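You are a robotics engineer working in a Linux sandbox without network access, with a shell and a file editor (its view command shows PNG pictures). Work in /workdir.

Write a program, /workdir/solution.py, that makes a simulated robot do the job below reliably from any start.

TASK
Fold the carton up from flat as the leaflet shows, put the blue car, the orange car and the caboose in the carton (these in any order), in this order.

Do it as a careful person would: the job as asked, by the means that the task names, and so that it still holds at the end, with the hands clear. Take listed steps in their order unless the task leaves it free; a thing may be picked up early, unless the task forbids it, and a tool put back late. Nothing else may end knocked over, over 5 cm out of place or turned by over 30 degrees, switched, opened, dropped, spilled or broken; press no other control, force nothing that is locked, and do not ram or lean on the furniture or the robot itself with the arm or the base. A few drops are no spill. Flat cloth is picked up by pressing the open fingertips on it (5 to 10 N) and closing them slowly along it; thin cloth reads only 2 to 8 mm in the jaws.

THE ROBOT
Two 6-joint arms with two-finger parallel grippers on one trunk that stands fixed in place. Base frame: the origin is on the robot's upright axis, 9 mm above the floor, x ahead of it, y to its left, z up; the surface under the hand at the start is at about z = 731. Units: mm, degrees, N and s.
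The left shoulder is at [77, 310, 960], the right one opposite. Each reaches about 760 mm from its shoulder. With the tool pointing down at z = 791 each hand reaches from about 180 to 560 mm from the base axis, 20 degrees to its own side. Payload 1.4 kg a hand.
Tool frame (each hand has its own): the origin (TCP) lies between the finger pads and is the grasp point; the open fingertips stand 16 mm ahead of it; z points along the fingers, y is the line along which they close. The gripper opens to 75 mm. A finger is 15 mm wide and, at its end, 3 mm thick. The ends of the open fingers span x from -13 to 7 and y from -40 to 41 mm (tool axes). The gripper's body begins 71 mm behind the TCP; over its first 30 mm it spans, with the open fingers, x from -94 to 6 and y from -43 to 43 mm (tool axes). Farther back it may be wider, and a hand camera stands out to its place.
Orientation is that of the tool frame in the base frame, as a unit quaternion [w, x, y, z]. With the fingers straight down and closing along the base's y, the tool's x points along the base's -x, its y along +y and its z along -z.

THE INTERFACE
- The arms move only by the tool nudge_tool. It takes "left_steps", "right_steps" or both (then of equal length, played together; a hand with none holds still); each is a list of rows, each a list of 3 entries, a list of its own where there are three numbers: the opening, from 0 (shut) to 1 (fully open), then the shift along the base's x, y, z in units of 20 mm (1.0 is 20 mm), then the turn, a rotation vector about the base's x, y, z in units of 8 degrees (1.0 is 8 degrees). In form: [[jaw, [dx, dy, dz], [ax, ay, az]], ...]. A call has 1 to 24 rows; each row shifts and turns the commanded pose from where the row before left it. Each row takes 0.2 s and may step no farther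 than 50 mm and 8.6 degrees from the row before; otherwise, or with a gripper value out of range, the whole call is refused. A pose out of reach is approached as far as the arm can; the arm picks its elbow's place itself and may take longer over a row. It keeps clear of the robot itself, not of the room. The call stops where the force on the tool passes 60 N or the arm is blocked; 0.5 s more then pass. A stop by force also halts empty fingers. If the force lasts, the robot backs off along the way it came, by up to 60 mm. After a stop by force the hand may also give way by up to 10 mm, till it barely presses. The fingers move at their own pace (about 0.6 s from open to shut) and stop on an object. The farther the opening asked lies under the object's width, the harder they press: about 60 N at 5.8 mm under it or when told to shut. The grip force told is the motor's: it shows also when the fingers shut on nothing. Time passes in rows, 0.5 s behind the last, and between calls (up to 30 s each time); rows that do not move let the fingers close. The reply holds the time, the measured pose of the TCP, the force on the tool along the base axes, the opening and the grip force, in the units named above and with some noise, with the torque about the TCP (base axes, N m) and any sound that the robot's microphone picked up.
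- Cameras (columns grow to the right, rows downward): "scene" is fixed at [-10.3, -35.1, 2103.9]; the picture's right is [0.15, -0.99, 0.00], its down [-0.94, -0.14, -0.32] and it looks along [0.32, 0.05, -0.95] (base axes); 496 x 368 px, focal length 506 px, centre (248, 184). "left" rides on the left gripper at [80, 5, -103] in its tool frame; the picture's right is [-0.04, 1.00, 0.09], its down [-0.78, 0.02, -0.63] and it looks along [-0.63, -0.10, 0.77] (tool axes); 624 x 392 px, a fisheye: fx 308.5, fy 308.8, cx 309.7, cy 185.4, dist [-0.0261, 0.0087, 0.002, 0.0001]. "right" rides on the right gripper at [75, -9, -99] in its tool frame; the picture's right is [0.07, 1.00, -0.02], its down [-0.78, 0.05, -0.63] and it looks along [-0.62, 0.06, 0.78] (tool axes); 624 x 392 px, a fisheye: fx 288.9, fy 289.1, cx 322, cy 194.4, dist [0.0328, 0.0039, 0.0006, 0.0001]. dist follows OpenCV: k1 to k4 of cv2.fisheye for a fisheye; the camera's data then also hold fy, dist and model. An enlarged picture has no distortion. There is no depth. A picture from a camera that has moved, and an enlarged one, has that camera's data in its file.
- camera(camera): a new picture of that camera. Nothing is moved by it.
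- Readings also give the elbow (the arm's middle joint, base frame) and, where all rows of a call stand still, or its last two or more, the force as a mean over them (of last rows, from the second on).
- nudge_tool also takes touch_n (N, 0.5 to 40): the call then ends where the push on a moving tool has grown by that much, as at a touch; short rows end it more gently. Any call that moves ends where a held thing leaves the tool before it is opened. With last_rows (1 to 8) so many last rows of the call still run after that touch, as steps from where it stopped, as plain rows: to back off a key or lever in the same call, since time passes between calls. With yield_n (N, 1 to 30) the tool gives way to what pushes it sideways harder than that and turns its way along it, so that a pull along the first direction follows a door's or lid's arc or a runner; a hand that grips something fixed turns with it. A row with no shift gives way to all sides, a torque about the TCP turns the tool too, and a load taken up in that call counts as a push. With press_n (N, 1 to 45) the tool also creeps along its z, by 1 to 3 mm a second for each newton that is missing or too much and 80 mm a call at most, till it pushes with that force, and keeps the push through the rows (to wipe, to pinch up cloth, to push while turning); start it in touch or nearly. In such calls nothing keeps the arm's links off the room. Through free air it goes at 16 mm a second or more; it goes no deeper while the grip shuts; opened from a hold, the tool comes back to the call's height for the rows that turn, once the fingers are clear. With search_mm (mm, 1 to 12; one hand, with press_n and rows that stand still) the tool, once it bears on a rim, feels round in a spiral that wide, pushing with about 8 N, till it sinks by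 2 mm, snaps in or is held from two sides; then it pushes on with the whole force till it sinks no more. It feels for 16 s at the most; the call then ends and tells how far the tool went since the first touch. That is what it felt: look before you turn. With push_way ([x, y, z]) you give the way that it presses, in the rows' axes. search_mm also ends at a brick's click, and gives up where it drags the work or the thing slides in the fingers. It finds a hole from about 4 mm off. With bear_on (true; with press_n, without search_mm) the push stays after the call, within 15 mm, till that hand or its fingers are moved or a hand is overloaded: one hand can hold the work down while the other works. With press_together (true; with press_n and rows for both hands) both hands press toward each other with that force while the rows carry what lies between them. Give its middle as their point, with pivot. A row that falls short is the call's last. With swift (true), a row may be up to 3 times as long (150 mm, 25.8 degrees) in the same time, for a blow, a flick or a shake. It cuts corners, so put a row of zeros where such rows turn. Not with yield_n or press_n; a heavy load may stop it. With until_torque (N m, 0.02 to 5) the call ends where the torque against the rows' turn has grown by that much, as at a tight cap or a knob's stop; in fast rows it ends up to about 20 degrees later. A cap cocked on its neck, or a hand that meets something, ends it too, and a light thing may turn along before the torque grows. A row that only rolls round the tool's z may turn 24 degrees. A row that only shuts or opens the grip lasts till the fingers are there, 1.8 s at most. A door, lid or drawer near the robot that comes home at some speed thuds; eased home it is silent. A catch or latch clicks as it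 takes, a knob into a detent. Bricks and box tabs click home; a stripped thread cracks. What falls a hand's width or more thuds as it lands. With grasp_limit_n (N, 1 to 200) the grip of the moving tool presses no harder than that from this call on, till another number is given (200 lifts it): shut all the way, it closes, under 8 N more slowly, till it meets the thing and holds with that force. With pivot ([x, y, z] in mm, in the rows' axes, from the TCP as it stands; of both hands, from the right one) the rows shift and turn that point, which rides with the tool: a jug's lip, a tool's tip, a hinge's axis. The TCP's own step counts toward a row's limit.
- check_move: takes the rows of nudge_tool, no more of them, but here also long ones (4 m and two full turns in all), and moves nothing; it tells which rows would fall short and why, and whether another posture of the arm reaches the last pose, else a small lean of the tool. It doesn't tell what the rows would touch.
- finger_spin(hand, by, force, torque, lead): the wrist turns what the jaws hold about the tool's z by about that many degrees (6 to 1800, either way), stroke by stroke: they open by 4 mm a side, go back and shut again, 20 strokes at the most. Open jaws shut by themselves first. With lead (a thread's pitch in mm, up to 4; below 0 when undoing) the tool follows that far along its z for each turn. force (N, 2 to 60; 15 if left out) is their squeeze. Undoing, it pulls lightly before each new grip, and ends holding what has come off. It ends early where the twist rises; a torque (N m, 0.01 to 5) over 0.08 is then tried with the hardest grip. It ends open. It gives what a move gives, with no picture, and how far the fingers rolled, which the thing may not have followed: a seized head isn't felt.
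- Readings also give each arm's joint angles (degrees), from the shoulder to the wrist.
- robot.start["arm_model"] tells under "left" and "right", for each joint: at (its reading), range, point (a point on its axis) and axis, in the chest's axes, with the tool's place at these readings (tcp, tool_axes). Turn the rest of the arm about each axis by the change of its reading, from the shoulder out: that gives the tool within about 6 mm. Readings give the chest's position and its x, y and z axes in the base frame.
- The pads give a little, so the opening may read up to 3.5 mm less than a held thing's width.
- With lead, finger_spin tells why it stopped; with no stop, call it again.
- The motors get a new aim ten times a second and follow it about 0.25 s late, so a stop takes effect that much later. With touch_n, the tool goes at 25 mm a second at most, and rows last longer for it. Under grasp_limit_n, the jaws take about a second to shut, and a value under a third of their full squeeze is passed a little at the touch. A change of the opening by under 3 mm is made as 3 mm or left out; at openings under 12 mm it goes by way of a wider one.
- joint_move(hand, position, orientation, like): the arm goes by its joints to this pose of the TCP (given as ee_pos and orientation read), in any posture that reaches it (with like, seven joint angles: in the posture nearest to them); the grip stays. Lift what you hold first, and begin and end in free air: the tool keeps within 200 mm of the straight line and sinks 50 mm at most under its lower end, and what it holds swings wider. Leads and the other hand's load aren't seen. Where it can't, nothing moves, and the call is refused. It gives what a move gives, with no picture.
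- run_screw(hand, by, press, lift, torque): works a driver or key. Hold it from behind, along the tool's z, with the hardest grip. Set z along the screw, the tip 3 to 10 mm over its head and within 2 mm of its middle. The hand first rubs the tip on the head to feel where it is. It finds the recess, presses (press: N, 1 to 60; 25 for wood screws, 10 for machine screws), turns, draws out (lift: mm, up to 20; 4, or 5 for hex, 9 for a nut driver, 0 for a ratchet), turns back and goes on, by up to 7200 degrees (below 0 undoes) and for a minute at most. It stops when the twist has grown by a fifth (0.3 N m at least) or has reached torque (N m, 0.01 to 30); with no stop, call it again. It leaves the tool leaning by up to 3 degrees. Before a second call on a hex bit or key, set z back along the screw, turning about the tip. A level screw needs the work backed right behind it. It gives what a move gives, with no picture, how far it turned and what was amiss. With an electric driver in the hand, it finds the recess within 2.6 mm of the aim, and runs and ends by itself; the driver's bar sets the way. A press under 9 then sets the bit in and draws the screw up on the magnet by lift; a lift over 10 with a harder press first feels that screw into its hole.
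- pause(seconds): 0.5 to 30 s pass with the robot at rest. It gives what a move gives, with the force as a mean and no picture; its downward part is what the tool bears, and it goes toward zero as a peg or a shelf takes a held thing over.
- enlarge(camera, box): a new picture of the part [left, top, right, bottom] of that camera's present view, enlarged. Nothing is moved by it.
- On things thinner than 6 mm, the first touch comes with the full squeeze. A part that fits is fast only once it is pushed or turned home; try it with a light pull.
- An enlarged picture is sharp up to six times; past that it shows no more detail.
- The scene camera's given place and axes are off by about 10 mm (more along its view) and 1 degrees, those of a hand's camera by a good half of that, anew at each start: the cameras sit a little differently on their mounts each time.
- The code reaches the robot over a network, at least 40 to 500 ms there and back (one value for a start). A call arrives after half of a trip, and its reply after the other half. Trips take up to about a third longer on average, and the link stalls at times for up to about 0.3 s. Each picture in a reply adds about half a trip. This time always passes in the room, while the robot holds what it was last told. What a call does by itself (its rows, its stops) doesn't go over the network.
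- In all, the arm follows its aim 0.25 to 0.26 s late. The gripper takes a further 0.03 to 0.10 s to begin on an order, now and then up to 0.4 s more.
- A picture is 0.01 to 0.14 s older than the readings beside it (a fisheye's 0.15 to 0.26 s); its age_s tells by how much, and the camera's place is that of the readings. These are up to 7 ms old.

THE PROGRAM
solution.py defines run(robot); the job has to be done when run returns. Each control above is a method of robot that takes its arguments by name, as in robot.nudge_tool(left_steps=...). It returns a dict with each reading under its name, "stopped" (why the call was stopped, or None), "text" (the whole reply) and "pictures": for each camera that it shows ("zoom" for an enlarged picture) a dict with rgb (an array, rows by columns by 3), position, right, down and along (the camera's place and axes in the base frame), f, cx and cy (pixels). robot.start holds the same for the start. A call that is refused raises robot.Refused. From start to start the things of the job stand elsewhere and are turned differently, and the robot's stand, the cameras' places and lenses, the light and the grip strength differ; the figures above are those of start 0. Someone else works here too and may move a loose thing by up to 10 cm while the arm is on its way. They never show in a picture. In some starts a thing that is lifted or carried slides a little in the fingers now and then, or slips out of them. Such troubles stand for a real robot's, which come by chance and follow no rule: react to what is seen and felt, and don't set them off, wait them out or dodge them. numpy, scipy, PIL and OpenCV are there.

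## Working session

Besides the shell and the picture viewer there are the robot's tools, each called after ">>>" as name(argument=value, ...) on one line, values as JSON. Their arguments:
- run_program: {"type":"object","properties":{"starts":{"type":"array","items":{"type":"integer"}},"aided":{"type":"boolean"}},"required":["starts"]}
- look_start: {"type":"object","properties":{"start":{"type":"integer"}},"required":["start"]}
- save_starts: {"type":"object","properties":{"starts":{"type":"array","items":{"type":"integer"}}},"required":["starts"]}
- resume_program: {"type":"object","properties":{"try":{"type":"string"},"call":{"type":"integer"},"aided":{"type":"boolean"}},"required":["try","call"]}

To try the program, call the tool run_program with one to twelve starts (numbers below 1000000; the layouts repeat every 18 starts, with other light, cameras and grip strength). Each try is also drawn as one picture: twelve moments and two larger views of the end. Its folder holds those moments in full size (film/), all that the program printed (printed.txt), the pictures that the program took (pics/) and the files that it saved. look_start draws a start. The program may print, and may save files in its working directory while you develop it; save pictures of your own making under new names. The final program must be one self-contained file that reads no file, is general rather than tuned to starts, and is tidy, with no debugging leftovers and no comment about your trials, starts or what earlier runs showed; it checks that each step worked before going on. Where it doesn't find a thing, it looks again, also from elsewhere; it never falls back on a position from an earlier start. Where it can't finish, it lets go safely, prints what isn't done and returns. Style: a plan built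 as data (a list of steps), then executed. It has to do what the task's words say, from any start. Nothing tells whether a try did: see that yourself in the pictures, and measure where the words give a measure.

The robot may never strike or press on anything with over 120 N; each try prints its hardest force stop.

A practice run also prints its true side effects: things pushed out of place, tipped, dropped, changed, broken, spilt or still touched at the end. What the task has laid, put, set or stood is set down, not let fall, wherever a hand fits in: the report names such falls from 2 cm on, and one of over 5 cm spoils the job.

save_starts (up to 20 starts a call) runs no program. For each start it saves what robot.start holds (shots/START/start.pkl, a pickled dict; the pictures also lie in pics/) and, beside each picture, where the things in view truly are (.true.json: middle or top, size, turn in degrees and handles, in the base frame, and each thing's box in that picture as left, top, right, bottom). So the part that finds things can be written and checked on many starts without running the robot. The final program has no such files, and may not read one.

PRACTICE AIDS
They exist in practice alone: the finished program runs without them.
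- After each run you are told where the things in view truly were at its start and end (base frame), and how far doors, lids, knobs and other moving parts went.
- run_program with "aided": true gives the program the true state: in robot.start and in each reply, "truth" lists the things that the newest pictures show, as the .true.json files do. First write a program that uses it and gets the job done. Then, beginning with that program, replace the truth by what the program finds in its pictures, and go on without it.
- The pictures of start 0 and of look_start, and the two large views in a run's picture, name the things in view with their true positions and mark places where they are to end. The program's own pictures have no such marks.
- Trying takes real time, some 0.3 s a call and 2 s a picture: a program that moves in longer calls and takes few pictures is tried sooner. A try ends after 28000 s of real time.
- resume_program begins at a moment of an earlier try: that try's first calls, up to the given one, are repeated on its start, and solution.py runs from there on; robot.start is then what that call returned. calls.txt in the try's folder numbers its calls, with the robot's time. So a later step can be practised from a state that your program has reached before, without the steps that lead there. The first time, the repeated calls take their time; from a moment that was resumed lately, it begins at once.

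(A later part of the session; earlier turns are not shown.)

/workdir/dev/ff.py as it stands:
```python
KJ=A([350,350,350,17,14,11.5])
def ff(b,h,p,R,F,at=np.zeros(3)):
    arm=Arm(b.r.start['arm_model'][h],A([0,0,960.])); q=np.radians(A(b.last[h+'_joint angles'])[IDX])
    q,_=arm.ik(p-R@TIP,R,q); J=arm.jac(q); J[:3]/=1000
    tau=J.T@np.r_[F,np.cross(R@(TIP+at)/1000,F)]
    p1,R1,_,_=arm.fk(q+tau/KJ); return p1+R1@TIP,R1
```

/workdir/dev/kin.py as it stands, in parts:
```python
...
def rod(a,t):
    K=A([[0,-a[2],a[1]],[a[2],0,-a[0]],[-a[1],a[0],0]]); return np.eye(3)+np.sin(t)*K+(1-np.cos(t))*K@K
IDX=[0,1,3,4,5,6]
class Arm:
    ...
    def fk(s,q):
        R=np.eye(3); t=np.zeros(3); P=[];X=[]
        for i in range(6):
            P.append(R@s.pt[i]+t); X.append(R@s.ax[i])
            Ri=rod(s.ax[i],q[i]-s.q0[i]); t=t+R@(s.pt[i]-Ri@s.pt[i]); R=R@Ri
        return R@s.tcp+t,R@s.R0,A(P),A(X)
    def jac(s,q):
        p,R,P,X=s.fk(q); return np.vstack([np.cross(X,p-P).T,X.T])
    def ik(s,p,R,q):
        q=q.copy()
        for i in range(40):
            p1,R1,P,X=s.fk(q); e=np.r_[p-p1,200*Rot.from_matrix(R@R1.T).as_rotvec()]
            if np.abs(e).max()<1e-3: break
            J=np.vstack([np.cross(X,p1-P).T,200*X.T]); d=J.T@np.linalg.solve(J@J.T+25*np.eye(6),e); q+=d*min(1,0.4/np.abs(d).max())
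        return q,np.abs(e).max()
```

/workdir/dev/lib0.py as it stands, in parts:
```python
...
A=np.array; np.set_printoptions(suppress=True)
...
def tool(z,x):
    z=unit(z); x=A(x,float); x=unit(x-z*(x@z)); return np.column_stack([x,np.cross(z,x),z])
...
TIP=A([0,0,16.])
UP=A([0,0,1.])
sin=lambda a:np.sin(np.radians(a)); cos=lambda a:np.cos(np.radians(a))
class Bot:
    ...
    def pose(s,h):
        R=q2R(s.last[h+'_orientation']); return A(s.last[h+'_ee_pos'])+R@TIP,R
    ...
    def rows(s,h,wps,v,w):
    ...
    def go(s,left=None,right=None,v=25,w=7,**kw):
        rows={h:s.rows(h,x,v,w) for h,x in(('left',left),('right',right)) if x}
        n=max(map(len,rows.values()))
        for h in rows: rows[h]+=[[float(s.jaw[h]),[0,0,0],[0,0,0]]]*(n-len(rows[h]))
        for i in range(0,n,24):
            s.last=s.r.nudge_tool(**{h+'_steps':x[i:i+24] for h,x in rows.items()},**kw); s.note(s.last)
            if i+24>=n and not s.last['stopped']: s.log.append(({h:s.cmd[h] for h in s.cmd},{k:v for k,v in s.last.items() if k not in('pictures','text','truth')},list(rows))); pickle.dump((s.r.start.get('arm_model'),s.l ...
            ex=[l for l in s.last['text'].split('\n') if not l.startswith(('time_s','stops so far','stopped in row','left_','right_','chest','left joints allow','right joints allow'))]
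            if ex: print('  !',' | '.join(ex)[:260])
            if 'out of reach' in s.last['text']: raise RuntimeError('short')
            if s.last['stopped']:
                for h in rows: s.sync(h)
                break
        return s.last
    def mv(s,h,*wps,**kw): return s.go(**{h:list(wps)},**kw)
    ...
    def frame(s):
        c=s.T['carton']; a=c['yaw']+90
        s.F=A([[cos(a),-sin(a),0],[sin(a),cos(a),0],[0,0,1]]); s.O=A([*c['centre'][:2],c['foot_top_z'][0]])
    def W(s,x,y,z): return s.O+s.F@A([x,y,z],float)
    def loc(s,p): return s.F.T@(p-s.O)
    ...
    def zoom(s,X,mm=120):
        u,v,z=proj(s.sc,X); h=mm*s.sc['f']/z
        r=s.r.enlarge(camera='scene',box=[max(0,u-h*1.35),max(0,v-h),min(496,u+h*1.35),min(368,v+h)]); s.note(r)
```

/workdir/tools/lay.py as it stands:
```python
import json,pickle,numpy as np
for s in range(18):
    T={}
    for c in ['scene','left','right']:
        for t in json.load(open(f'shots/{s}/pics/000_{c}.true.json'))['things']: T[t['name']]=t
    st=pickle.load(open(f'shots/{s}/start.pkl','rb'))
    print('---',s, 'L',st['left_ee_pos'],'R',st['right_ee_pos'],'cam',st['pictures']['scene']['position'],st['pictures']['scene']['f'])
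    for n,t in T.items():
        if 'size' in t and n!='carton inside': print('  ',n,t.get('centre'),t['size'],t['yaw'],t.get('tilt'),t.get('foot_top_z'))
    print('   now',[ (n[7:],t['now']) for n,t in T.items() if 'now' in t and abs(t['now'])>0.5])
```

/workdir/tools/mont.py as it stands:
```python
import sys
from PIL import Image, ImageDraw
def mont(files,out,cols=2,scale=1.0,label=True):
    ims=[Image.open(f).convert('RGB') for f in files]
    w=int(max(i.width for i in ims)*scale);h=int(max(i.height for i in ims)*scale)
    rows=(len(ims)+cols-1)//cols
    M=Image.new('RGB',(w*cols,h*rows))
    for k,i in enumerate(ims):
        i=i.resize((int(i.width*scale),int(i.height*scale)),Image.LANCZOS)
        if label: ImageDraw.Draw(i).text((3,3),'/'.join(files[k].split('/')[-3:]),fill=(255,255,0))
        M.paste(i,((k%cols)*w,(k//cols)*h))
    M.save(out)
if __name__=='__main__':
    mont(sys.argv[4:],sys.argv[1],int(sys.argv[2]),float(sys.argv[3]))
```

```bash
cd /workdir && for r in 017_start13 018_start7 019_start7 020_start7; do echo == $r; head -c 2200 runs/$r/printed.txt; done; tail -22 runs/019_start7/solution.py
```

```text
== 017_start13
hold l [-24.9   3.7  -1.8] lag [-0.   7.1 19.2] F [10. 10. 28.] c [459, 112, 752] -98 0 
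x[-136.    -3.2] r [-123.   -93.2    4.1] lag [-5.5 -2.1 -2.1] F [-4. -6.  3.] c [459, 112, 752] -98 0 
a15[-134.4    7.8] r [-121.2  -92.7   15. ] lag [-12.1  -4.  -11.8] F [-4. -0. -9.] c [459, 112, 752] -98 0 fw=8
a30[-131.3   18.8] r [-118.   -92.8   25.9] lag [-15.6  -3.  -15.7] F [-5.  1. -9.] c [459, 112, 752] -98 0 fw=19
a45[-124.2   32.4] r [-110.9  -93.5   39.3] lag [-17.7  -2.6 -14.2] F [-8.  1. -6.] c [459, 112, 752] -98 0 fw=33
a60[-114.8   40.9] r [-101.4  -93.6   47.7] lag [-26.   -4.4 -16.2] F [-13.  -3.   2.] c [459, 112, 752] -98 0 fw=46
3s[-132.3   12.7] r [-119.   -93.    19.7] lag [-1. -1.  0.] F [-2. -7.  3.] c [459, 112, 752] -98 0 fw=20
a90[-77.8  52.4] r [-64.7 -94.3  59.8] lag [-12.7  -2.7  -8.5] F [-9. -8. -1.] c [459, 112, 752] -98 0 fw=89
3s[-126.9   24.2] r [-113.6  -91.5   31.2] lag [-1.7  0.5  0.4] F [0. 0. 3.] c [459, 111, 752] -98 0 fw=44
a110[-64.1  48.6] r [-50.9 -90.6  55.8] lag [-12.    2.7  -6.1] F [-9. -5.  0.] c [459, 111, 752] -98 0 fw=105
3s[-120.9   32.3] r [-107.7  -91.5   39.3] lag [-1.1  0.5  1.8] F [ 1. -0.  4.] c [458, 111, 752] -98 0 fw=53
a130[-46.3  42.2] r [-33.3 -92.2  49.6] lag [-3.7  2.8  0.8] F [-6. -5.  6.] c [458, 111, 752] -98 0 fw=127
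3s[-115.7   34.1] r [-102.4  -92.9   41.1] lag [-1.9 -0.9 -2.3] F [ 1.  4. -1.] c [458, 111, 752] -98 0 fw=66
a150[-35.2  33.2] r [-22.1 -91.7  40.6] lag [3.2 5.  9.7] F [-9. -4. 12.] c [458, 111, 752] -98 0 fw=141 lfe=-12 rfe=-12
3s[-107.7   38. ] r [-94.4 -92.4  44.9] lag [-0.9 -0.4 -3.3] F [ 2.  7. -2.] c [458, 110, 752] -98 0 fw=76 lfe=-4 rfe=-4
30s l [-27.    0.   -1.4] lag [-2.1  3.4 19.6] F [ 5.  9. 27.] c [457, 110, 752] -98 0 fw=76 lfe=-4 rfe=-4
== 018_start7
hold r [ -4.8 -58.7  -1.6] lag [-4.8 -8.7 18.7] F [ -1. -21.  30.] c [374, 164, 757] -85 0 
  ! stops so far: 1, the hardest at 72 N | stopped in row 8 (left hand): the force on the tool passed its limit at 72 N (the readings are from after the stop); the commanded pose is now the measured one
land [-145.7   29.     2.5] c [0. 1. 1.] -85 
  ! stops so far: 1, the hardest at 72 N
push [-141.7   29.4    3.6] c [0. 1. 1.] -85 
  ! stops so far: 1, the hardest at 72 N
unload [-140.6   29.6    3.6] c [0. 1. 1.] -85 
  ! stops so far: 1, the hardest at 72 N
8 [-95.7  15.   25.9] c [9. 2. 1.] -88 
  ! stops so far: 1, the hardest at 72 N
35 [-84.6  19.2  49.6] c [9. 2. 1.] -88 
  ! stops so far: 1, the hardest at 72 N
rel [-152.1   31.2    3.6] c [9. 2. 1.] -88 
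  ! stops so far: 1, the hardest at 72 N
  ! stops so far: 1, the hardest at 72 N
65 [-71.2  20.8  56.2] c [9. 2. 1.] -88 
  ! stops so far: 1, the hardest at 72 N
155 [-33.7  32.5  20.5] c [9. 2. 1.] -88 
  ! stops so far: 1, the hardest at 72 N
  ! stops so far: 1, the hardest at 72 N
rel [-117.9   23.5  106.5] c [9. 2. 1.] -88 
  ! stops so far: 1, the hardest at 72 N
  ! stops so far: 1, the hardest at 72 N
land [147.8  72.1   3.1] c [9. 2. 1.] -88 
  ! stops so far: 1, the hardest at 72 N
  ! stops so far: 1, the hardest at 72 N
push [127.6  72.7   4.5] c [8. 2. 1.] -88 
  ! stops so far: 1, the hardest at 72 N
unload [97.7 75.6  7.6] c [8. 2. 1.] -88 
  ! stops so far: 1, the hardest at 72 N
8 [92.9 75.9 13.6] c [8. 2. 1.] -88 
  ! stops so far: 1, the hardest at 72 N
35 [81.  78.  39.5] c [8. 2. 1.] -88 
  ! stops so far: 1, the hardest at 72 N
rel [149.1  71.1   8.3] c [8. 2. 1.] -88 
  ! stops so far: 1, the hardest at 72 N
  ! stops so far: 1, the hardest at 72 N
65 [74.  75.4 47.1] c [8. 2. 1.] -88 
  ! stops so far: 1, the hardest at 72 N
155 [23.6 76.9 19.2] c [8. 2. 1.] -88 
  ! stops so far: 1, the hardest at 72 N
  ! stops so far: 1, the hardest at 72 N
rel [122.1  72.9 107. ] c [8. 2. 1.] -88 
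  ! stops so far: 1, the hardest at 72 N
  ! stops so far: 1, the hardest at 72 N
e90 [ 38.5 107.3  41.5] c [8. 3. 1.] -88 
  ! stops so far: 1, the hardest at 72 N
e145 [69.  66.2 37.8] c [8. 3. 1.] -88 == 019_start7
  ! stopped in row 3 (right hand): the force on the tool changed by as much as was asked; the commanded pose now lies on the row's line, as far along as the tool got
land r [ -0.1 -62.6  10. ] lag [0. 0. 0.] F [ 4.  3. -1.] c [374, 164, 757] -85 0 
hold r [ -3.7 -71.4  -2.4] lag [ 1.5 37.8 31.3] F [ 2.  1. 20.] c [374, 164, 757] -85 0 
  ! stopped in row 7 (left hand): the force on the tool changed by as much as was asked; the commanded pose now lies on the row's line, as far along as the tool got
land l [-122.6   29.1    8.2] lag [0. 0. 0.] F [1. 0. 8.] c [374, 164, 757] -85 0 
land [-144.5   26.8    4. ] c [0. 0. 1.] -85 
relieve l [-122.8   28.5    8.5] lag [-0.2 -0.6 -0.7] F [-1.  4.  3.] c [374, 164, 757] -85 0 
push4 [-138.4   23.3    4.4] c [ 1. -0.  1.] -86 
 l [-116.5   25.6    8.9] lag [-11.3  -0.4  -6.1] F [-8.  1.  1.] c [375, 164, 757] -86 0 
push9 [-126.7   22.6    7.2] c [10. -1.  1.] -88 
 l [-105.    24.9   12.7] lag [-18.5   0.4  -9.4] F [-6.  4.  6.] c [384, 164, 757] -88 0 
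a2 [-105.7   14.7   17.1] c [10. -1.  1.] -88 
== 020_start7
jaw1 N4 z 2.3>2.4 Fz3: [0.3 tip1 c0 F1/5] [0.5 tip1 c0 F-6/3] [0.7 tip3 c0 F-6/3] [0.9 tip6 c0 F-5/3] [1.2 tip6 c0 F3/6] [1.6 tip7 c0 F-3/3]
jaw1 N8 z 2.6>2.1 Fz7: [0.3 tip-2 c0 F5/10] [0.5 tip-3 c0 F2/8] [0.7 tip-3 c0 F3/9] [0.9 tip-4 c0 F4/12] [1.2 tip-5 c0 F4/9] [1.6 tip-28 c0 F1/6]
jaw1 N16 z 2.9>0.9 Fz15: [0.3 tip1 c0 F1/16] [0.5 tip3 c0 F-10/13] [0.7 tip4 c0 F-14/12] [0.9 tip6 c0 F-11/13]
jaw1 N30 z 2.7>0.1 Fz26: [0.3 tip-7 c0 F5/26] [0.5 tip-9 c0 F15/25]
jaw0 N4 z 2.4>1.9 Fz6: [0.3 tip0 c0 F3/4] [0.5 tip0 c0 F-3/5] [0.7 tip1 c0 F3/5] [0.9 tip1 c0 F-8/6] [1.2 tip3 c0 F3/5] [1.6 tip7 c0 F-5/4]
jaw0 N8 z 2.4>1.3 Fz7: [0.3 tip-1 c0 F-2/8] [0.5 tip-2 c0 F2/10] [0.7 tip-3 c0 F7/8] [0.9 tip-3 c0 F1/8] [1.2 tip-6 c0 F5/9] [1.6 tip-30 c-1 F5/5]
jaw0 N16 z 2.3>-0.0 Fz16: [0.3 tip1 c0 F-6/15] [0.5 tip2 c0 F-8/15] [0.7 tip3 c0 F-9/16] [0.9 tip4 c0 F-12/15]
jaw0 N30 z 2.5>-1.4 Fz25: [0.3 tip-6 c0 F5/26] [0.5 tip-8 c0 F11/22]
    b.mv(h,*[arc(a,14,0,0) for a in range(140,55,-10)],aim(b,h,P(120,110),R,at),v=8); sh(b,'rel',h,at)
    b.zoom(b.W(0,0,30),170)
def ear(b,h,sx,sy,aw):
    R=tool([0,-sy*0.25,-1],[-1,0,0]); at=A([3,0,0])
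    up=A([sx*cos(aw),0,sin(aw)]); inn=A([-sx*sin(aw),0,cos(aw)]); out=sy*Y
    def arc(e,ft=0,dz=0):
        p=A([sx*81.5,sy*107.5,1.5])+up*30+48*(out*cos(e)+inn*sin(e))+dz*Z
        return aim(b,h,p,R,at,ft*(inn*cos(e)-out*sin(e)))
    e0=-45 if sx<0 else -20
    b.mv(h,(*arc(e0,0,90),0),arc(e0))
    b.mv(h,*[arc(e,2.5) for e in range(0,91,15)],v=6); sh(b,'e90',h,at)
    b.mv(h,*[arc(e,2.5) for e in range(100,146,15)],v=6); sh(b,'e145',h,at)
    b.zoom(b.W(0,60,30),130)
    b.mv(h,*[arc(e,0) for e in range(130,50,-15)],arc(55,0,80),v=10); sh(b,'rel',h,at)
def run(robot):
    b=Bot(robot); b.frame(); W=b.W
    b.mv('left',(W(-60,250,200),))
    hold(b,'right',0,-60,30)
    wall(b,'left',-1,25,12,25)
    wall(b,'left',1,70,12,25)
    ear(b,'left',1,1,76)
    ear(b,'left',-1,1,76)
```

```bash
cd /workdir
cat > dev/c10.py <<'E'
X,Y,Z=np.eye(3)
def rot(a,deg): return rod(A(a,float),np.radians(deg))
def fpos(b,h,at):
    p,R=b.pose(h); return b.loc(p+R@at)
def aim(b,h,pt,R,at,*loads):
    Rw=b.F@R; p=b.W(*pt)-Rw@at
    if not loads: return p,Rw
    arm=Arm(b.r.start['arm_model'][h],A([0,0,960.])); q=np.radians(A(b.last[h+'_joint angles'])[IDX])
    q,_=arm.ik(p-Rw@TIP,Rw,q); J=arm.jac(q); J[:3]/=1000; w=np.zeros(6)
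    for l in loads:
        F,a=(l,at) if len(l)==3 else l
        F=b.F@A(F,float); w+=np.r_[F,np.cross(Rw@(TIP+a)/1000,F)]
    p1,R1,_,_=arm.fk(q+J.T@w/KJ); return p1+R1@TIP,R1
def sh(b,t,h,at):
    c=b.T['carton']; R=b.F.T@b.pose(h)[1]
    ang=' '.join(''.join(w[0] for w in n.split()[1:])+'=%d'%t['now'] for n,t in sorted(b.T.items()) if n.startswith('carton') and 'now' in t and abs(t['now'])>0.9)
    print(t,fpos(b,h,at).round(1),'z',np.degrees(np.arcsin(R[:2,2])).round(0),'w%.1f g%.0f'%(b.last[h+'_gripper_width'],b.last[h+'_finger_force']),'F',(b.F.T@b.last[h+'_wrist_force']).round(0),'c',b.loc(A(c['centre'])).round(0)[:2],int(c['yaw']),ang)
def land(b,h,at,zmax=5):
    for k in range(6):
        p,R=b.cmd[h]
        r=b.mv(h,(p-16*UP,),v=1,touch_n=8)
        if r['stopped']: b.cmd[h]=(A([p[0],p[1],r[h+'_ee_pos'][2]+(R@TIP)[2]]),R)
        if r['stopped'] and fpos(b,h,at)[2]<zmax: break
def hover(b,h,pt,R,at,jaw,up=100):
    pt=A(pt,float)
    b.mv(h,(*aim(b,h,pt+up*Z,R,at),jaw),aim(b,h,pt+6*Z,R,at))
    e=fpos(b,h,at)-pt; e[2]=0
    b.mv(h,aim(b,h,pt-e,R,at))
def hold(b,h,x,y,lean,N=35,fx=0):
    s=1 if h=='left' else -1; at=np.zeros(3)
    R=tool([fx,-s*sin(lean),-cos(lean)],[-1,0,0])
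    hover(b,h,(x,y,10),R,at,0,120)
    land(b,h,at,6); b.mv(h,aim(b,h,fpos(b,h,at),b.F.T@b.pose(h)[1],at,-N*Z),v=5)
    b.mv(h,aim(b,h,fpos(b,h,at),b.F.T@b.pose(h)[1],at,-N*Z),v=5); sh(b,'hold',h,at)
def unhold(b,h):
    s=1 if h=='left' else -1; p,R=b.pose(h)
    b.mv(h,(p+4*UP,R),(p+20*UP,R),v=10); b.mv(h,(p+130*UP,R),(b.W(-30,s*260,170),b.R([0,0,-1],[-1,0,0])))
def pinch(b,h,sx,y,top=30,G=10):
    s=1 if h=='left' else -1; n=-sx*X; ax=np.cross(Z,n)
    R=rot(ax,-2.3)@tool(-Z,s*Y); sg=np.sign(R[:,1]@n)
    I=A([0,sg*39,0]); O=A([0,-sg*37.5,0])
    hover(b,h,(sx*148,y,8),R,O,1); land(b,h,O); sh(b,'land',h,O)
    cur=lambda:(fpos(b,h,I),b.F.T@b.pose(h)[1],I)
    b.mv(h,aim(b,h,*cur(),(-15*Z,I),(-15*Z,O)),v=3); sh(b,'both',h,O)
    p,R,_=cur()
    b.mv(h,aim(b,h,p,R,I,(-25*Z,I),(-5*Z,O)),v=3); sh(b,'inner',h,O)
    I=A([0,sg*36.5,0])
    c=aim(b,h,p,R,I,(-25*Z,I),(-5*Z,O))
    b.mv(h,(*c,0.75),c,c,grasp_limit_n=G); O=A([0,-sg*b.last[h+'_gripper_width']/2,0]); sh(b,'close',h,O)
    b.zoom(b.W(sx*115,y,15),45)
    I=-O+A([0,sg*1.5,0]); p,R,_=cur()
    for t0,t1 in((0,top),):
        b.mv(h,*[aim(b,h,p,rot(ax,t)@R,I,(-25*Z,I),(3*Z,O)) for t in np.arange(t0+3,t1+1,4.5)]); O=A([0,-sg*b.last[h+'_gripper_width']/2,0]); sh(b,'tilt',h,O)
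        b.zoom(b.W(sx*115,y,15),45)
    p,R1,_=cur()
    b.mv(h,(*aim(b,h,p+2*Z,R1,I),1),(None,),aim(b,h,p+80*Z,R,I)); sh(b,'rel',h,O)
E
cat > dev/e10.py <<'E'
def run(robot):
    b=Bot(robot); b.frame(); W=b.W
    pinch(b,'left',-1,20)
    pinch(b,'left',1,20)
E
sed -i "s/if ex: print('  !',' | '.join(ex)\[:260\])/if ex and not kw.get('touch_n'): print('  !',' | '.join(ex)[:200])/" dev/lib0.py
cat dev/kin.py dev/lib0.py dev/ff.py dev/c10.py dev/e10.py > solution.py
```

```text
(no output)
```

>>> run_program(starts=[7], aided=true)

```text
start 7: the program ran to its end; ended at 37 s after 20 calls; force stops 0; side effects: none; picture: runs/022_start7/film.png
truly, at the start (base frame, mm): carton middle [374.0, 164.0, 757.0], turned -85.0 degrees; blue car middle [480.0, -115.0, 780.0], turned 42.0 degrees; carton inside top [378.0, 165.0, 759.0], turned -85.0 degrees; orange car middle [344.0, -164.0, 781.0], turned 82.0 degrees; caboose middle [494.0, 480.0, 781.0], turned -152.0 degrees; stock box kit board middle [372.0, 167.0, 751.0], turned -89.0 degrees; carton left outer wall middle [362.0, 305.0, 757.0], turned to 0.0 degrees (shut 90.0, open 0.0); carton front wall middle [262.0, 155.0, 757.0], turned to -0.0 degrees (shut 90.0, open 0.0); carton left front ear middle [252.0, 299.0, 757.0], turned to 0.0 degrees (shut 90.0, open 0.0); carton left wall top middle [360.0, 339.0, 757.0], turned to -0.0 degrees (shut 90.0, open 0.0); carton right front ear middle [275.0, 11.0, 757.0], turned to 0.0 degrees (shut 90.0, open 0.0); carton left inner wall middle [357.0, 372.0, 757.0], turned to -0.0 degrees (shut 90.0, open 0.0); carton back wall middle [486.0, 173.0, 757.0], turned to -0.0 degrees (shut 90.0, open 0.0); carton right inner wall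 middle [391.0, -44.0, 757.0], turned to -0.0 degrees (shut 90.0, open 0.0); carton right wall top middle [388.0, -11.0, 757.0], turned to -0.0 degrees (shut 90.0, open 0.0); carton left back ear middle [473.0, 317.0, 757.0], turned to 0.0 degrees (shut 90.0, open 0.0)
truly, at the end (base frame, mm): carton middle [374.0, 164.0, 757.0], turned -85.0 degrees; blue car middle [480.0, -115.0, 780.0], turned 42.0 degrees; carton inside top [378.0, 165.0, 759.0], turned -85.0 degrees; orange car middle [344.0, -164.0, 781.0], turned 82.0 degrees; caboose middle [494.0, 480.0, 781.0], turned -152.0 degrees; carton back wall middle [486.0, 173.0, 757.0], turned to 0.0 degrees (shut 90.0, open 0.0); stock box kit board middle [372.0, 167.0, 751.0], turned -89.0 degrees; carton left back ear middle [473.0, 317.0, 757.0], turned to 0.0 degrees (shut 90.0, open 0.0); carton left outer wall middle [363.0, 305.0, 757.0], turned to 0.0 degrees (shut 90.0, open 0.0); carton right back ear middle [496.0, 29.0, 757.0], turned to 0.0 degrees (shut 90.0, open 0.0); carton left wall top middle [360.0, 339.0, 757.0], turned to -0.0 degrees (shut 90.0, open 0.0); carton right outer wall middle [386.0, 23.0, 757.0], turned to 0.0 degrees (shut 90.0, open 0.0); stock box leaflet middle [698.0, 105.0, 879.0], turned -87.0 degrees; carton left inner wall middle [357.0, 372.0, 757.0], turned to -0.0 degrees (shut 90.0, open 0.0); carton front wall middle [263.0, 155.0, 763.0], turned to 10.8 degrees (shut 90.0, open 0.0); carton right wall top middle [388.0, -11.0, 757.0], turned to -0.0 degrees (shut 90.0, open 0.0)
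truly, parts that move: carton left outer wall turns from 90 (shut) to 0 (open) degrees: 0 at the start, 0 to 0 on the way, 0 at the end; carton front wall turns from 90 (shut) to 0 (open) degrees: -0 at the start, -0 to 10.8 on the way, 10.8 at the end; carton left front ear turns from 90 (shut) to 0 (open) degrees: 0 at the start, 0 to 0 on the way, -0 at the end; carton left wall top turns from 90 (shut) to 0 (open) degrees: -0 at the start, -0 to -0 on the way, -0 at the end; carton right front ear turns from 90 (shut) to 0 (open) degrees: 0 at the start, 0 to 0 on the way, 0 at the end; carton left inner wall turns from 90 (shut) to 0 (open) degrees: -0 at the start, -0 to -0 on the way, -0 at the end; carton back wall turns from 90 (shut) to 0 (open) degrees: -0 at the start, -0 to -0 on the way, 0 at the end; carton right inner wall turns from 90 (shut) to 0 (open) degrees: -0 at the start, -0 to -0 on the way, -0 at the end
land [-144.6   17.1    1.3] z [2. 0.] w74.8 g0 F [-4. -2.  3.] c [0. 0.] -85 
both [-145.9   16.4   -0.4] z [2. 0.] w74.8 g0 F [-3.  0. 25.] c [0. 0.] -85 
inner [-147.2   17.2   -1.6] z [1. 0.] w74.8 g0 F [-4. -1. 26.] c [0. 0.] -85 
close [-145.3   18.5   -0.6] z [1. 0.] w71.8 g13 F [-1. -2. 27.] c [0. 0.] -85 
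tilt [-121.4   17.6   26.9] z [-27.   0.] w55.7 g0 F [ 2.  0. 20.] c [0. 0.] -85 fw=10
rel [-132.6   16.6   74.1] z [-1.  0.] w74.6 g0 F [ 3. -3. -0.] c [0. 0.] -85 fw=10
land [150.6  20.2   0.7] z [-2.  1.] w74.6 g0 F [ 3. -3.  2.] c [0. 0.] -85 fw=10
both [149.5  19.6  -3.9] z [-2.  1.] w74.5 g0 F [-2.  2. 25.] c [0. 0.] -85 fw=10
inner [148.1  21.   -5.6] z [-2.  1.] w74.5 g0 F [ 4. -2. 30.] c [0. 0.] -85 fw=10
close [143.5  19.4  -5.6] z [-2.  1.] w70.2 g7 F [-0.  0. 29.] c [0. 0.] -85 fw=10
tilt [123.7  19.4  23.6] z [26.  2.] w56.4 g0 F [-4. -0. 29.] c [0. 0.] -85 fw=10
rel [137.   18.5  72.5] z [-1.  2.] w75.0 g0 F [-9.  4. -0.] c [0. 0.] -85 fw=10
```

```bash
cd /workdir && python3 tools/mont.py tmp/m.png 2 0.8 runs/022_start7/pics/*zoom.png
```

```text
(no output)
```

View /workdir/tmp/m.png

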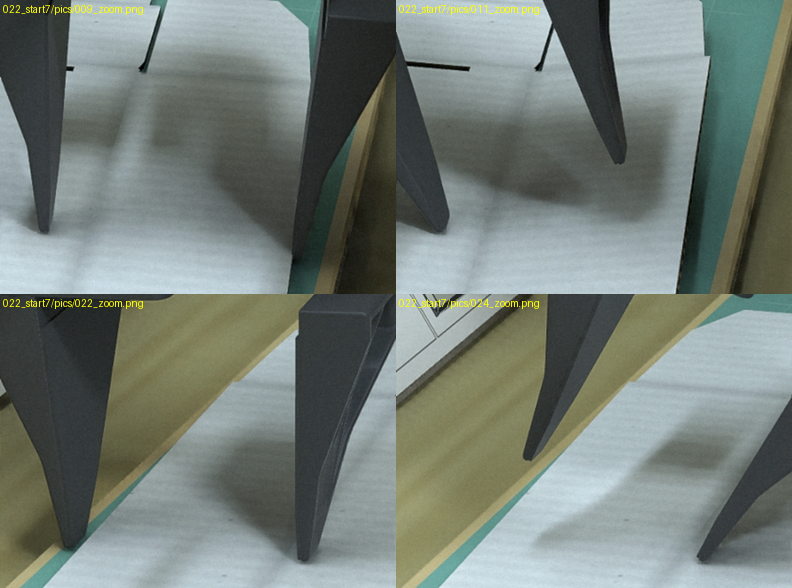

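```bash
cd /workdir
cat > dev/e11.py <<'E'
def run(robot):
    b=Bot(robot); b.frame(); W=b.W; rng=np.random.default_rng(1); data=[]
    for h,s in(('left',1),('right',-1)):
        g='right' if s>0 else 'left'
        b.mv(h,(A([260,s*400,1000.]),tool(-Z,-X))); b.mv(g,(A([260,-s*400,1000.]),tool(-Z,-X)))
        arm=Arm(robot.start['arm_model'][h],A([0,0,960.])); n=0
        for k in range(3000):
            a=rng.choice([0,0,-s*90,-s*45,s*30]); 
            R=b.F@rot(X,rng.uniform(-25,25))@rot(Y,rng.uniform(-25,25))@rot(Z,a)@tool(-Z,-X)
            p=W(rng.uniform(-150,130),rng.uniform(-200,200),rng.uniform(70,220))
            c=p+R@A([78,0,-117]); d=R@A([-.63,0,.77]); hit=b.loc(c+d*(b.O[2]-c[2])/d[2])
            if abs(hit[0])>110 or abs(hit[1])>150 or c[0]<200 or p[0]<200: continue
            q,e=arm.ik(p-R@TIP,R,np.radians(A(b.last[h+'_joint angles'])[IDX]))
            if e>0.1 or (q<arm.rng[:,0]+.1).any() or (q>arm.rng[:,1]-.1).any() or q[2]<.4: continue
            keep=b.cmd[h]; rows=b.rows(h,[(p,R)],45,8); b.cmd[h]=keep
            if len(rows)>24: continue
            r=robot.check_move(**{h+'_steps':rows})
            if any('fall short' in k for k in r): continue
            b.mv(h,(p,R),v=45,w=8); b.mv(h,(None,),(None,))
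            pic=robot.camera(camera=h)['pictures'][h]
            data.append((h,{k:v for k,v in b.last.items() if k.startswith(h)},pic,b.cmd[h])); n+=1
            if n>=14: break
        p,R=b.cmd[h]; b.mv(h,(A([p[0],p[1],990]),))
    pickle.dump((robot.start['arm_model'],b.T,data),open('cal.pkl','wb'))
E
cat dev/kin.py dev/lib0.py dev/ff.py dev/c10.py dev/e11.py > solution.py
```

```text
(no output)
```

>>> run_program(starts=[7,0,10], aided=true)

```text
start 7: the program crashed; ended at 58 s after 59 calls; force stops 0; side effects: none; picture: runs/023_start7/film.png
truly, at the start (base frame, mm): carton middle [374.0, 164.0, 757.0], turned -85.0 degrees; blue car middle [480.0, -115.0, 780.0], turned 42.0 degrees; carton inside top [378.0, 165.0, 759.0], turned -85.0 degrees; orange car middle [344.0, -164.0, 781.0], turned 82.0 degrees; caboose middle [494.0, 480.0, 781.0], turned -152.0 degrees; stock box kit board middle [372.0, 167.0, 751.0], turned -89.0 degrees; carton left outer wall middle [362.0, 305.0, 757.0], turned to 0.0 degrees (shut 90.0, open 0.0); carton front wall middle [262.0, 155.0, 757.0], turned to -0.0 degrees (shut 90.0, open 0.0); carton left front ear middle [252.0, 299.0, 757.0], turned to 0.0 degrees (shut 90.0, open 0.0); carton left wall top middle [360.0, 339.0, 757.0], turned to -0.0 degrees (shut 90.0, open 0.0); carton right front ear middle [275.0, 11.0, 757.0], turned to 0.0 degrees (shut 90.0, open 0.0); carton left inner wall middle [357.0, 372.0, 757.0], turned to -0.0 degrees (shut 90.0, open 0.0); carton back wall middle [486.0, 173.0, 757.0], turned to -0.0 degrees (shut 90.0, open 0.0); carton right inner wall middle [391.0, -44.0, 757.0], turned to -0.0 degrees (shut 90.0, open 0.0); carton right wall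 top middle [388.0, -11.0, 757.0], turned to -0.0 degrees (shut 90.0, open 0.0); carton left back ear middle [473.0, 317.0, 757.0], turned to 0.0 degrees (shut 90.0, open 0.0)
truly, at the end (base frame, mm): carton middle [374.0, 164.0, 757.0], turned -85.0 degrees; blue car middle [480.0, -115.0, 780.0], turned 42.0 degrees; carton inside top [378.0, 165.0, 759.0], turned -85.0 degrees; orange car middle [344.0, -164.0, 781.0], turned 82.0 degrees; caboose middle [494.0, 480.0, 781.0], turned -152.0 degrees; carton front wall middle [262.0, 155.0, 757.0], turned to -0.0 degrees (shut 90.0, open 0.0); stock box kit board middle [372.0, 167.0, 751.0], turned -89.0 degrees; carton right front ear middle [275.0, 11.0, 757.0], turned to 0.0 degrees (shut 90.0, open 0.0); carton right outer wall middle [386.0, 23.0, 757.0], turned to 0.0 degrees (shut 90.0, open 0.0); carton left front ear middle [252.0, 299.0, 757.0], turned to 0.0 degrees (shut 90.0, open 0.0); carton right wall top middle [388.0, -11.0, 757.0], turned to -0.0 degrees (shut 90.0, open 0.0); carton left outer wall middle [362.0, 305.0, 757.0], turned to 0.0 degrees (shut 90.0, open 0.0); carton right inner wall middle [391.0, -44.0, 757.0], turned to -0.0 degrees (shut 90.0, open 0.0); carton back wall middle [486.0, 173.0, 757.0], turned to -0.0 degrees (shut 90.0, open 0.0); carton left wall top middle [360.0, 339.0, 757.0], turned to -0.0 degrees (shut 90.0, open 0.0); carton right back ear middle [496.0, 29.0, 757.0], turned to 0.0 degrees (shut 90.0, open 0.0)
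truly, parts that move: carton left outer wall turns from 90 (shut) to 0 (open) degrees: 0 at the start, 0 to 0 on the way, 0 at the end; carton front wall turns from 90 (shut) to 0 (open) degrees: -0 at the start, -0 to -0 on the way, -0 at the end; carton left front ear turns from 90 (shut) to 0 (open) degrees: 0 at the start, 0 to 0 on the way, 0 at the end; carton left wall top turns from 90 (shut) to 0 (open) degrees: -0 at the start, -0 to -0 on the way, -0 at the end; carton right front ear turns from 90 (shut) to 0 (open) degrees: 0 at the start, 0 to 0 on the way, 0 at the end; carton left inner wall turns from 90 (shut) to 0 (open) degrees: -0 at the start, -0 to -0 on the way, -0 at the end; carton back wall turns from 90 (shut) to 0 (open) degrees: -0 at the start, -0 to -0 on the way, -0 at the end; carton right inner wall turns from 90 (shut) to 0 (open) degrees: -0 at the start, -0 to -0 on the way, -0 at the end
e right forearm leant on something, up to 41 N | hardest press of base, trunk or arm so far: 44 N
  ! the right forearm leant on something, up to 42 N | hardest press of base, trunk or arm so far: 44 N
  ! the right forearm leant on something, up to 42 N | hardest press of base, trunk or arm so far: 44 N
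  ! the right forearm leant on something, up to 43 N | hardest press of base, trunk or arm so far: 44 N
  ! the right forearm leant on something, up to 41 N | hardest press of base, trunk or arm so far: 44 N
  ! the right forearm leant on something, up to 41 N | hardest press of base, trunk or arm so far: 44 N
  ! the right forearm leant on something, up to 41 N | hardest press of base, trunk or arm so far: 44 N
  ! the right forearm leant on something, up to 43 N | hardest press of base, trunk or arm so far: 44 N
  ! the right forearm leant on something, up to 41 N | hardest press of base, trunk or arm so far: 44 N
  ! the right forearm leant on something, up to 41 N | hardest press of base, trunk or arm so far: 44 N
  ! the right forearm leant on something, up to 42 N | hardest press of base, trunk or arm so far: 44 N
  ! the right forearm leant on something, up to 43 N | hardest press of base, trunk or arm so far: 44 N
  ! the right forearm leant on something, up to 40 N | hardest press of base, trunk or arm so far: 44 N
  ! the right forearm leant on something, up to 41 N | hardest press of base, trunk or arm so far: 44 N
  ! the right forearm leant on something, up to 41 N | hardest press of base, trunk or arm so far: 44 N
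  ! left hand out of reach, approached as far as the arm can: row 2 (row 2: joint 4 at its end (1 is at the shoulder); short by 18.0 mm and 0.0 degrees) | the right forearm leant on something, up to 41 N 
Traceback (most recent call last):
  File "solution.py", line 178, in run
    p,R=b.cmd[h]; b.mv(h,(A([p[0],p[1],990]),))
                  ~~~~^^^^^^^^^^^^^^^^^^^^^^^^^
  File "solution.py", line 80, in mv
    def mv(s,h,*wps,**kw): return s.go(**{h:list(wps)},**kw)
                                  ~~~~^^^^^^^^^^^^^^^^^^^^^^
  File "solution.py", line 75, in go
    if 'out of reach' in s.last['text']: raise RuntimeError('short')
                                         ^^^^^^^^^^^^^^^^^^^^^^^^^^^
RuntimeError: short

start 0: the program ran to its end; ended at 104 s after 119 calls; force stops 0; side effects: none; picture: runs/023_start0/film.png
truly, at the start (base frame, mm): carton middle [407.0, 32.0, 741.0], turned -93.0 degrees; blue car middle [557.0, -308.0, 764.0], turned -135.0 degrees; carton inside top [411.0, 32.0, 743.0], turned -93.0 degrees; orange car middle [407.0, -367.0, 762.0], turned 41.0 degrees; caboose middle [376.0, 389.0, 768.0], turned -83.0 degrees; carton right front ear middle [288.0, -106.0, 741.0], turned to -0.0 degrees (shut 90.0, open 0.0); carton right wall top middle [397.0, -143.0, 741.0], turned to 0.0 degrees (shut 90.0, open 0.0); carton right inner wall middle [395.0, -177.0, 741.0], turned to 0.0 degrees (shut 90.0, open 0.0); carton right outer wall middle [399.0, -109.0, 741.0], turned to 0.0 degrees (shut 90.0, open 0.0); carton front wall middle [295.0, 38.0, 741.0], turned to -0.0 degrees (shut 90.0, open 0.0); carton left inner wall middle [419.0, 240.0, 741.0], turned to 0.0 degrees (shut 90.0, open 0.0);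 carton right back ear middle [509.0, -119.0, 741.0], turned to -0.0 degrees (shut 90.0, open 0.0); stock box kit board middle [403.0, 30.0, 735.0], turned -82.0 degrees; carton left front ear middle [305.0, 183.0, 741.0], turned to -0.0 degrees (shut 90.0, open 0.0); carton left wall top middle [417.0, 207.0, 741.0], turned to -0.0 degrees (shut 90.0, open 0.0); carton left outer wall middle [415.0, 173.0, 741.0], turned to 0.0 degrees (shut 90.0, open 0.0)
truly, at the end (base frame, mm): carton middle [407.0, 32.0, 741.0], turned -93.0 degrees; blue car middle [557.0, -308.0, 764.0], turned -135.0 degrees; carton inside top [411.0, 32.0, 743.0], turned -93.0 degrees; orange car middle [407.0, -367.0, 762.0], turned 41.0 degrees; caboose middle [376.0, 389.0, 768.0], turned -83.0 degrees; carton right front ear middle [288.0, -106.0, 741.0], turned to -0.0 degrees (shut 90.0, open 0.0); carton right outer wall middle [399.0, -109.0, 741.0], turned to 0.0 degrees (shut 90.0, open 0.0); carton right wall top middle [397.0, -143.0, 741.0], turned to 0.0 degrees (shut 90.0, open 0.0); carton front wall middle [295.0, 38.0, 741.0], turned to -0.0 degrees (shut 90.0, open 0.0); carton right inner wall middle [395.0, -177.0, 741.0], turned to 0.0 degrees (shut 90.0, open 0.0); caboose fourth wheelset middle [382.0, 336.0, 746.0], turned to -0.0 degrees (shut 0.0, open 360.0); stock box kit board middle [403.0, 30.0, 735.0], turned -82.0 degrees; carton right back ear middle [509.0, -119.0, 741.0], turned to -0.0 degrees (shut 90.0, open 0.0); carton left front ear middle [305.0, 183.0, 741.0], turned to -0.0 degrees (shut 90.0, open 0.0); carton left inner wall middle [419.0, 240.0, 741.0], turned to 0.0 degrees (shut 90.0, open 0.0); carton back wall middle [519.0, 25.0,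 741.0], turned to -0.0 degrees (shut 90.0, open 0.0)
truly, parts that move: carton right front ear turns from 90 (shut) to 0 (open) degrees: -0 at the start, -0 to -0 on the way, -0 at the end; carton right wall top turns from 90 (shut) to 0 (open) degrees: 0 at the start, 0 to 0 on the way, 0 at the end; carton right inner wall turns from 90 (shut) to 0 (open) degrees: 0 at the start, 0 to 0 on the way, 0 at the end; carton right outer wall turns from 90 (shut) to 0 (open) degrees: 0 at the start, 0 to 0 on the way, 0 at the end; carton front wall turns from 90 (shut) to 0 (open) degrees: -0 at the start, -0 to -0 on the way, -0 at the end; carton left inner wall turns from 90 (shut) to 0 (open) degrees: 0 at the start, 0 to 0 on the way, 0 at the end; carton right back ear turns from 90 (shut) to 0 (open) degrees: -0 at the start, -0 to -0 on the way, -0 at the end; carton left front ear turns from 90 (shut) to 0 (open) degrees: -0 at the start, -0 to -0 on the way, -0 at the end

start 10: the program ran to its end; ended at 117 s after 119 calls; force stops 0; side effects: none; picture: runs/023_start10/film.png
truly, at the start (base frame, mm): carton middle [409.0, 99.0, 746.0], turned -94.0 degrees; blue car middle [412.0, -186.0, 769.0], turned 160.0 degrees; carton inside top [413.0, 99.0, 748.0], turned -94.0 degrees; orange car middle [411.0, -261.0, 770.0], turned -20.0 degrees; caboose middle [518.0, 419.0, 772.0], turned 112.0 degrees; carton front wall middle [297.0, 108.0, 746.0], turned to 0.0 degrees (shut 90.0, open 0.0); carton right front ear middle [288.0, -36.0, 746.0], turned to 0.0 degrees (shut 90.0, open 0.0); carton left front ear middle [309.0, 252.0, 746.0], turned to 0.0 degrees (shut 90.0, open 0.0); stock box kit board middle [405.0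, 97.0, 740.0], turned -91.0 degrees; carton left outer wall middle [419.0, 241.0, 746.0], turned to 0.0 degrees (shut 90.0, open 0.0); carton right wall top middle [396.0, -75.0, 746.0], turned to 0.0 degrees (shut 90.0, open 0.0); carton right outer wall middle [398.0, -42.0, 746.0], turned to 0.0 degrees (shut 90.0, open 0.0); carton right inner wall middle [393.0, -109.0, 746.0], turned to 0.0 degrees (shut 90.0, open 0.0); carton left wall top middle [422.0, 274.0, 746.0], turned to 0.0 degrees (shut 90.0, open 0.0); carton left inner wall middle [424.0, 308.0, 746.0], turned to 0.0 degrees (shut 90.0, open 0.0); carton back wall middle [521.0, 91.0, 746.0], turned to 0.0 degrees (shut 90.0, open 0.0)
truly, at the end (base frame, mm): carton middle [409.0, 99.0, 746.0], turned -94.0 degrees; blue car middle [412.0, -186.0, 769.0], turned 160.0 degrees; carton inside top [413.0, 99.0, 748.0], turned -94.0 degrees; orange car middle [411.0, -261.0, 770.0], turned -20.0 degrees; caboose middle [518.0, 419.0, 772.0], turned 112.0 degrees; carton right front ear middle [288.0, -36.0, 746.0], turned to 0.0 degrees (shut 90.0, open 0.0); carton right wall top middle [396.0, -75.0, 746.0], turned to 0.0 degrees (shut 90.0, open 0.0); carton right outer wall middle [398.0, -42.0, 746.0], turned to 0.0 degrees (shut 90.0, open 0.0); carton right inner wall middle [393.0, -109.0, 746.0], turned to 0.0 degrees (shut 90.0, open 0.0); blue car fourth wheelset middle [358.0, -166.0, 750.0], turned to -0.1 degrees (shut 0.0, open 360.0); carton front wall middle [297.0, 108.0, 746.0], turned to 0.0 degrees (shut 90.0, open 0.0); carton left front ear middle [309.0, 252.0, 746.0], turned to 0.0 degrees (shut 90.0, open 0.0); stock box kit board middle [405.0, 97.0, 740.0], turned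 -91.0 degrees; carton left inner wall middle [424.0, 308.0, 746.0], turned to 0.0 degrees (shut 90.0, open 0.0); carton left wall top middle [422.0, 274.0, 746.0], turned to 0.0 degrees (shut 90.0, open 0.0); carton right back ear middle [509.0, -53.0, 746.0], turned to 0.0 degrees (shut 90.0, open 0.0)
truly, parts that move: carton front wall turns from 90 (shut) to 0 (open) degrees: 0 at the start, 0 to 0 on the way, 0 at the end; carton right front ear turns from 90 (shut) to 0 (open) degrees: 0 at the start, 0 to 0 on the way, 0 at the end; carton left front ear turns from 90 (shut) to 0 (open) degrees: 0 at the start, 0 to 0 on the way, 0 at the end; carton left outer wall turns from 90 (shut) to 0 (open) degrees: 0 at the start, 0 to 0 on the way, 0 at the end; carton right wall top turns from 90 (shut) to 0 (open) degrees: 0 at the start, 0 to 0 on the way, 0 at the end; carton right outer wall turns from 90 (shut) to 0 (open) degrees: 0 at the start, 0 to 0 on the way, 0 at the end; carton right inner wall turns from 90 (shut) to 0 (open) degrees: 0 at the start, 0 to 0 on the way, 0 at the end; carton left wall top turns from 90 (shut) to 0 (open) degrees: 0 at the start, 0 to 0 on the way, 0 at the end
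```

```bash
cd /workdir && head -c 700 runs/023_start7/printed.txt; echo; cat runs/023_start0/printed.txt | head -3; ls runs/023_start7/film; python3 tools/mont.py tmp/m.png 2 0.9 runs/023_start7/pics/000_scene.png $(ls runs/023_start7/film/* | sed -n '3p;13p;14p'); python3 tools/lay.py | grep -- '---' | cut -c1-70
```

```text
  ! the right forearm leant on something, up to 43 N | hardest press of base, trunk or arm so far: 43 N
  ! the right forearm leant on something, up to 44 N | hardest press of base, trunk or arm so far: 44 N
  ! the right forearm leant on something, up to 43 N | hardest press of base, trunk or arm so far: 44 N
  ! the right forearm leant on something, up to 44 N | hardest press of base, trunk or arm so far: 44 N
  ! the right forearm leant on something, up to 42 N | hardest press of base, trunk or arm so far: 44 N
  ! the right forearm leant on something, up to 42 N | hardest press of base, trunk or arm so far: 44 N
  ! the right forearm leant on something, up to 42 N | hardest press of base
00_0s.png
01_6s.png
02_13s.png
03_19s.png
04_25s.png
05_30s.png
06_30s.png
07_36s.png
08_42s.png
09_49s.png
10_56s.png
11_58s.png
--- 0 L [269.6, 443.2, 971.5] R [300.9, -144.3, 1009.7] cam [ -10.3  -
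--- 1 L [350.6, 185.4, 968.3] R [321.9, -93.2, 968.8] cam [ -42.1  688
--- 2 L [321.2, 292.8, 957.5] R [302.6, -381.8, 956.9] cam [  19.6  98
--- 3 L [341.5, 199.6, 955.4] R [279.9, -428.4, 952.9] cam [ 172.7 -19
--- 4 L [344.2, 384.3, 956.6] R [272.0, 24.6, 957.8] cam [ 212.1 -138.
--- 5 L [354.9, 172.2, 959.7] R [259.1, -84.7, 1002.8] cam [  51.1 -27
--- 6 L [295.1, 155.3, 1024.7] R [263.4, -75.5, 1005.4] cam [ 147.8  8
--- 7 L [330.6, 219.2, 968.1] R [271.2, -42.7, 999.5] cam [ 135.9  928
--- 8 L [308.5, 127.0, 952.7] R [332.5, -214.0, 952.4] cam [ 182.5  63
--- 9 L [326.9, 224.0, 962.4] R [271.1, -28.4, 963.2] cam [ -94.8  839
--- 10 L [306.8, 136.4, 957.7] R [267.3, -60.5, 978.8] cam [ 190.2  22
--- 11 L [272.1, 36.0, 953.4] R [337.5, -344.8, 953.3] cam [ 222.2  -1
--- 12 L [311.4, 126.4, 955.6] R [358.4, -165.3, 956.0] cam [-284.2  7
--- 13 L [334.8, 210.6, 963.9] R [310.4, -123.2, 963.9] cam [ 105.9 -2
--- 14 L [311.2, 121.4, 959.6] R [252.7, -467.0, 1010.6] cam [ 280.6  
--- 15 L [273.9, 19.1, 956.6] R [346.5, -240.4, 1009.7] cam [ 189.1 -3
--- 16 L [321.5, 89.3, 966.8] R [346.9, -188.6, 967.1] cam [ 159.6  73
--- 17 L [285.6, 172.7, 1020.5] R [271.2, -24.7, 961.8] cam [ 201.9  -
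```

View /workdir/tmp/m.png

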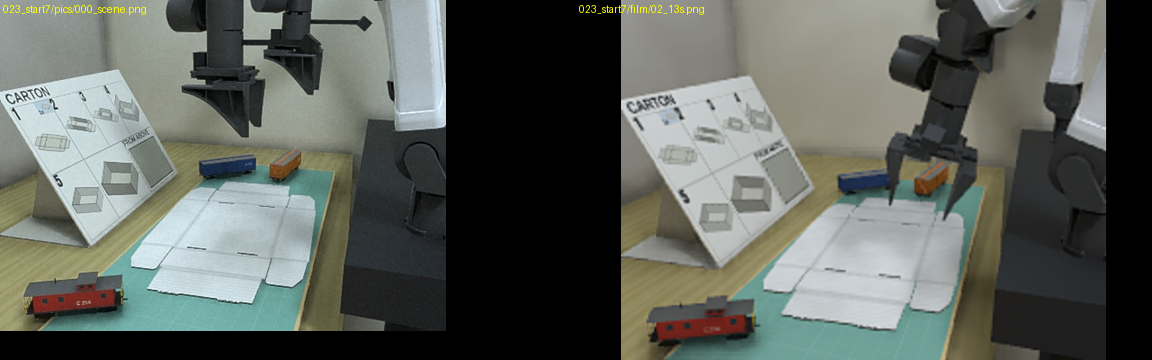

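```bash
cd /workdir
cat > tools/rect.py <<'E'
import pickle,numpy as np,cv2,sys
A=np.array
def project(p,X):
    d=(X-A(p['position']))@A([p['right'],p['down'],p['along']]).T
    if p.get('model'):
        r=np.hypot(d[...,0],d[...,1])+1e-9; t=np.arctan2(r,d[...,2]); k=p['dist']; s=t*(1+k[0]*t**2+k[1]*t**4+k[2]*t**6+k[3]*t**8)/r
    else: s=1/d[...,2]
    return np.stack([p['cx']+p['f']*d[...,0]*s,p['cy']+p.get('fy',p['f'])*d[...,1]*s],-1)
def rect(p,c,sc=2,hx=170,hy=260):
    a=np.radians(c['yaw']+90); F=A([[np.cos(a),-np.sin(a),0],[np.sin(a),np.cos(a),0],[0,0,1]])
    x,y=np.meshgrid(np.arange(hx,-hx,-1/sc),np.arange(hy,-hy,-1/sc),indexing='ij')
    X=np.stack([x,y,0*x],-1)@F.T+A([*c['centre'][:2],c['foot_top_z'][1]])
    return cv2.remap(p['rgb'],project(p,X).astype(np.float32),None,cv2.INTER_CUBIC)
if __name__=='__main__':
    m,T,D=pickle.load(open('runs/023_start10/cal.pkl','rb'))
    print({k:v for k,v in D[0][2].items() if k!='rgb'}); print(D[0][1])
    ims=[D[i][2]['rgb'] for i in(0,3,15,18)]
    cv2.imwrite('tmp/m.png',np.vstack([np.hstack(ims[:2]),np.hstack(ims[2:])])[...,::-1])
E
python3 tools/rect.py
```

```text
{'position': array([296.2,  76.4, 972.6]), 'right': array([-0.3983,  0.9172, -0.012 ]), 'down': array([0.8698, 0.3818, 0.3125]), 'along': array([ 0.2911,  0.114 , -0.9499]), 'f': 314.5, 'cx': 311.4, 'cy': 184.2, 'fy': 314.7, 'dist': array([-0.0122,  0.0048,  0.0029,  0.0005]), 'model': 'fisheye', 'age_s': 0.248}
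{'left_ee_pos': [345.3, 89.7, 853.0], 'left_orientation': [-0.139, -0.207, 0.968, -0.031], 'left_wrist_force': [-7.1, 3.3, 1.0], 'left_mean force': [-6.77, 3.16, 0.64], 'left_moment': [0.08, -0.01, -0.07], 'left_gripper_width': 74.9, 'left_finger_force': 0.0, 'left_joint angles': [25.3, 38.6, 0.0, 87.0, 65.1, 77.4, 48.4], 'left_elbow': [226.9, 221.0, 1166.1], "left joints allow a turn about the tool's z of": [170.0, -70.0]}
```

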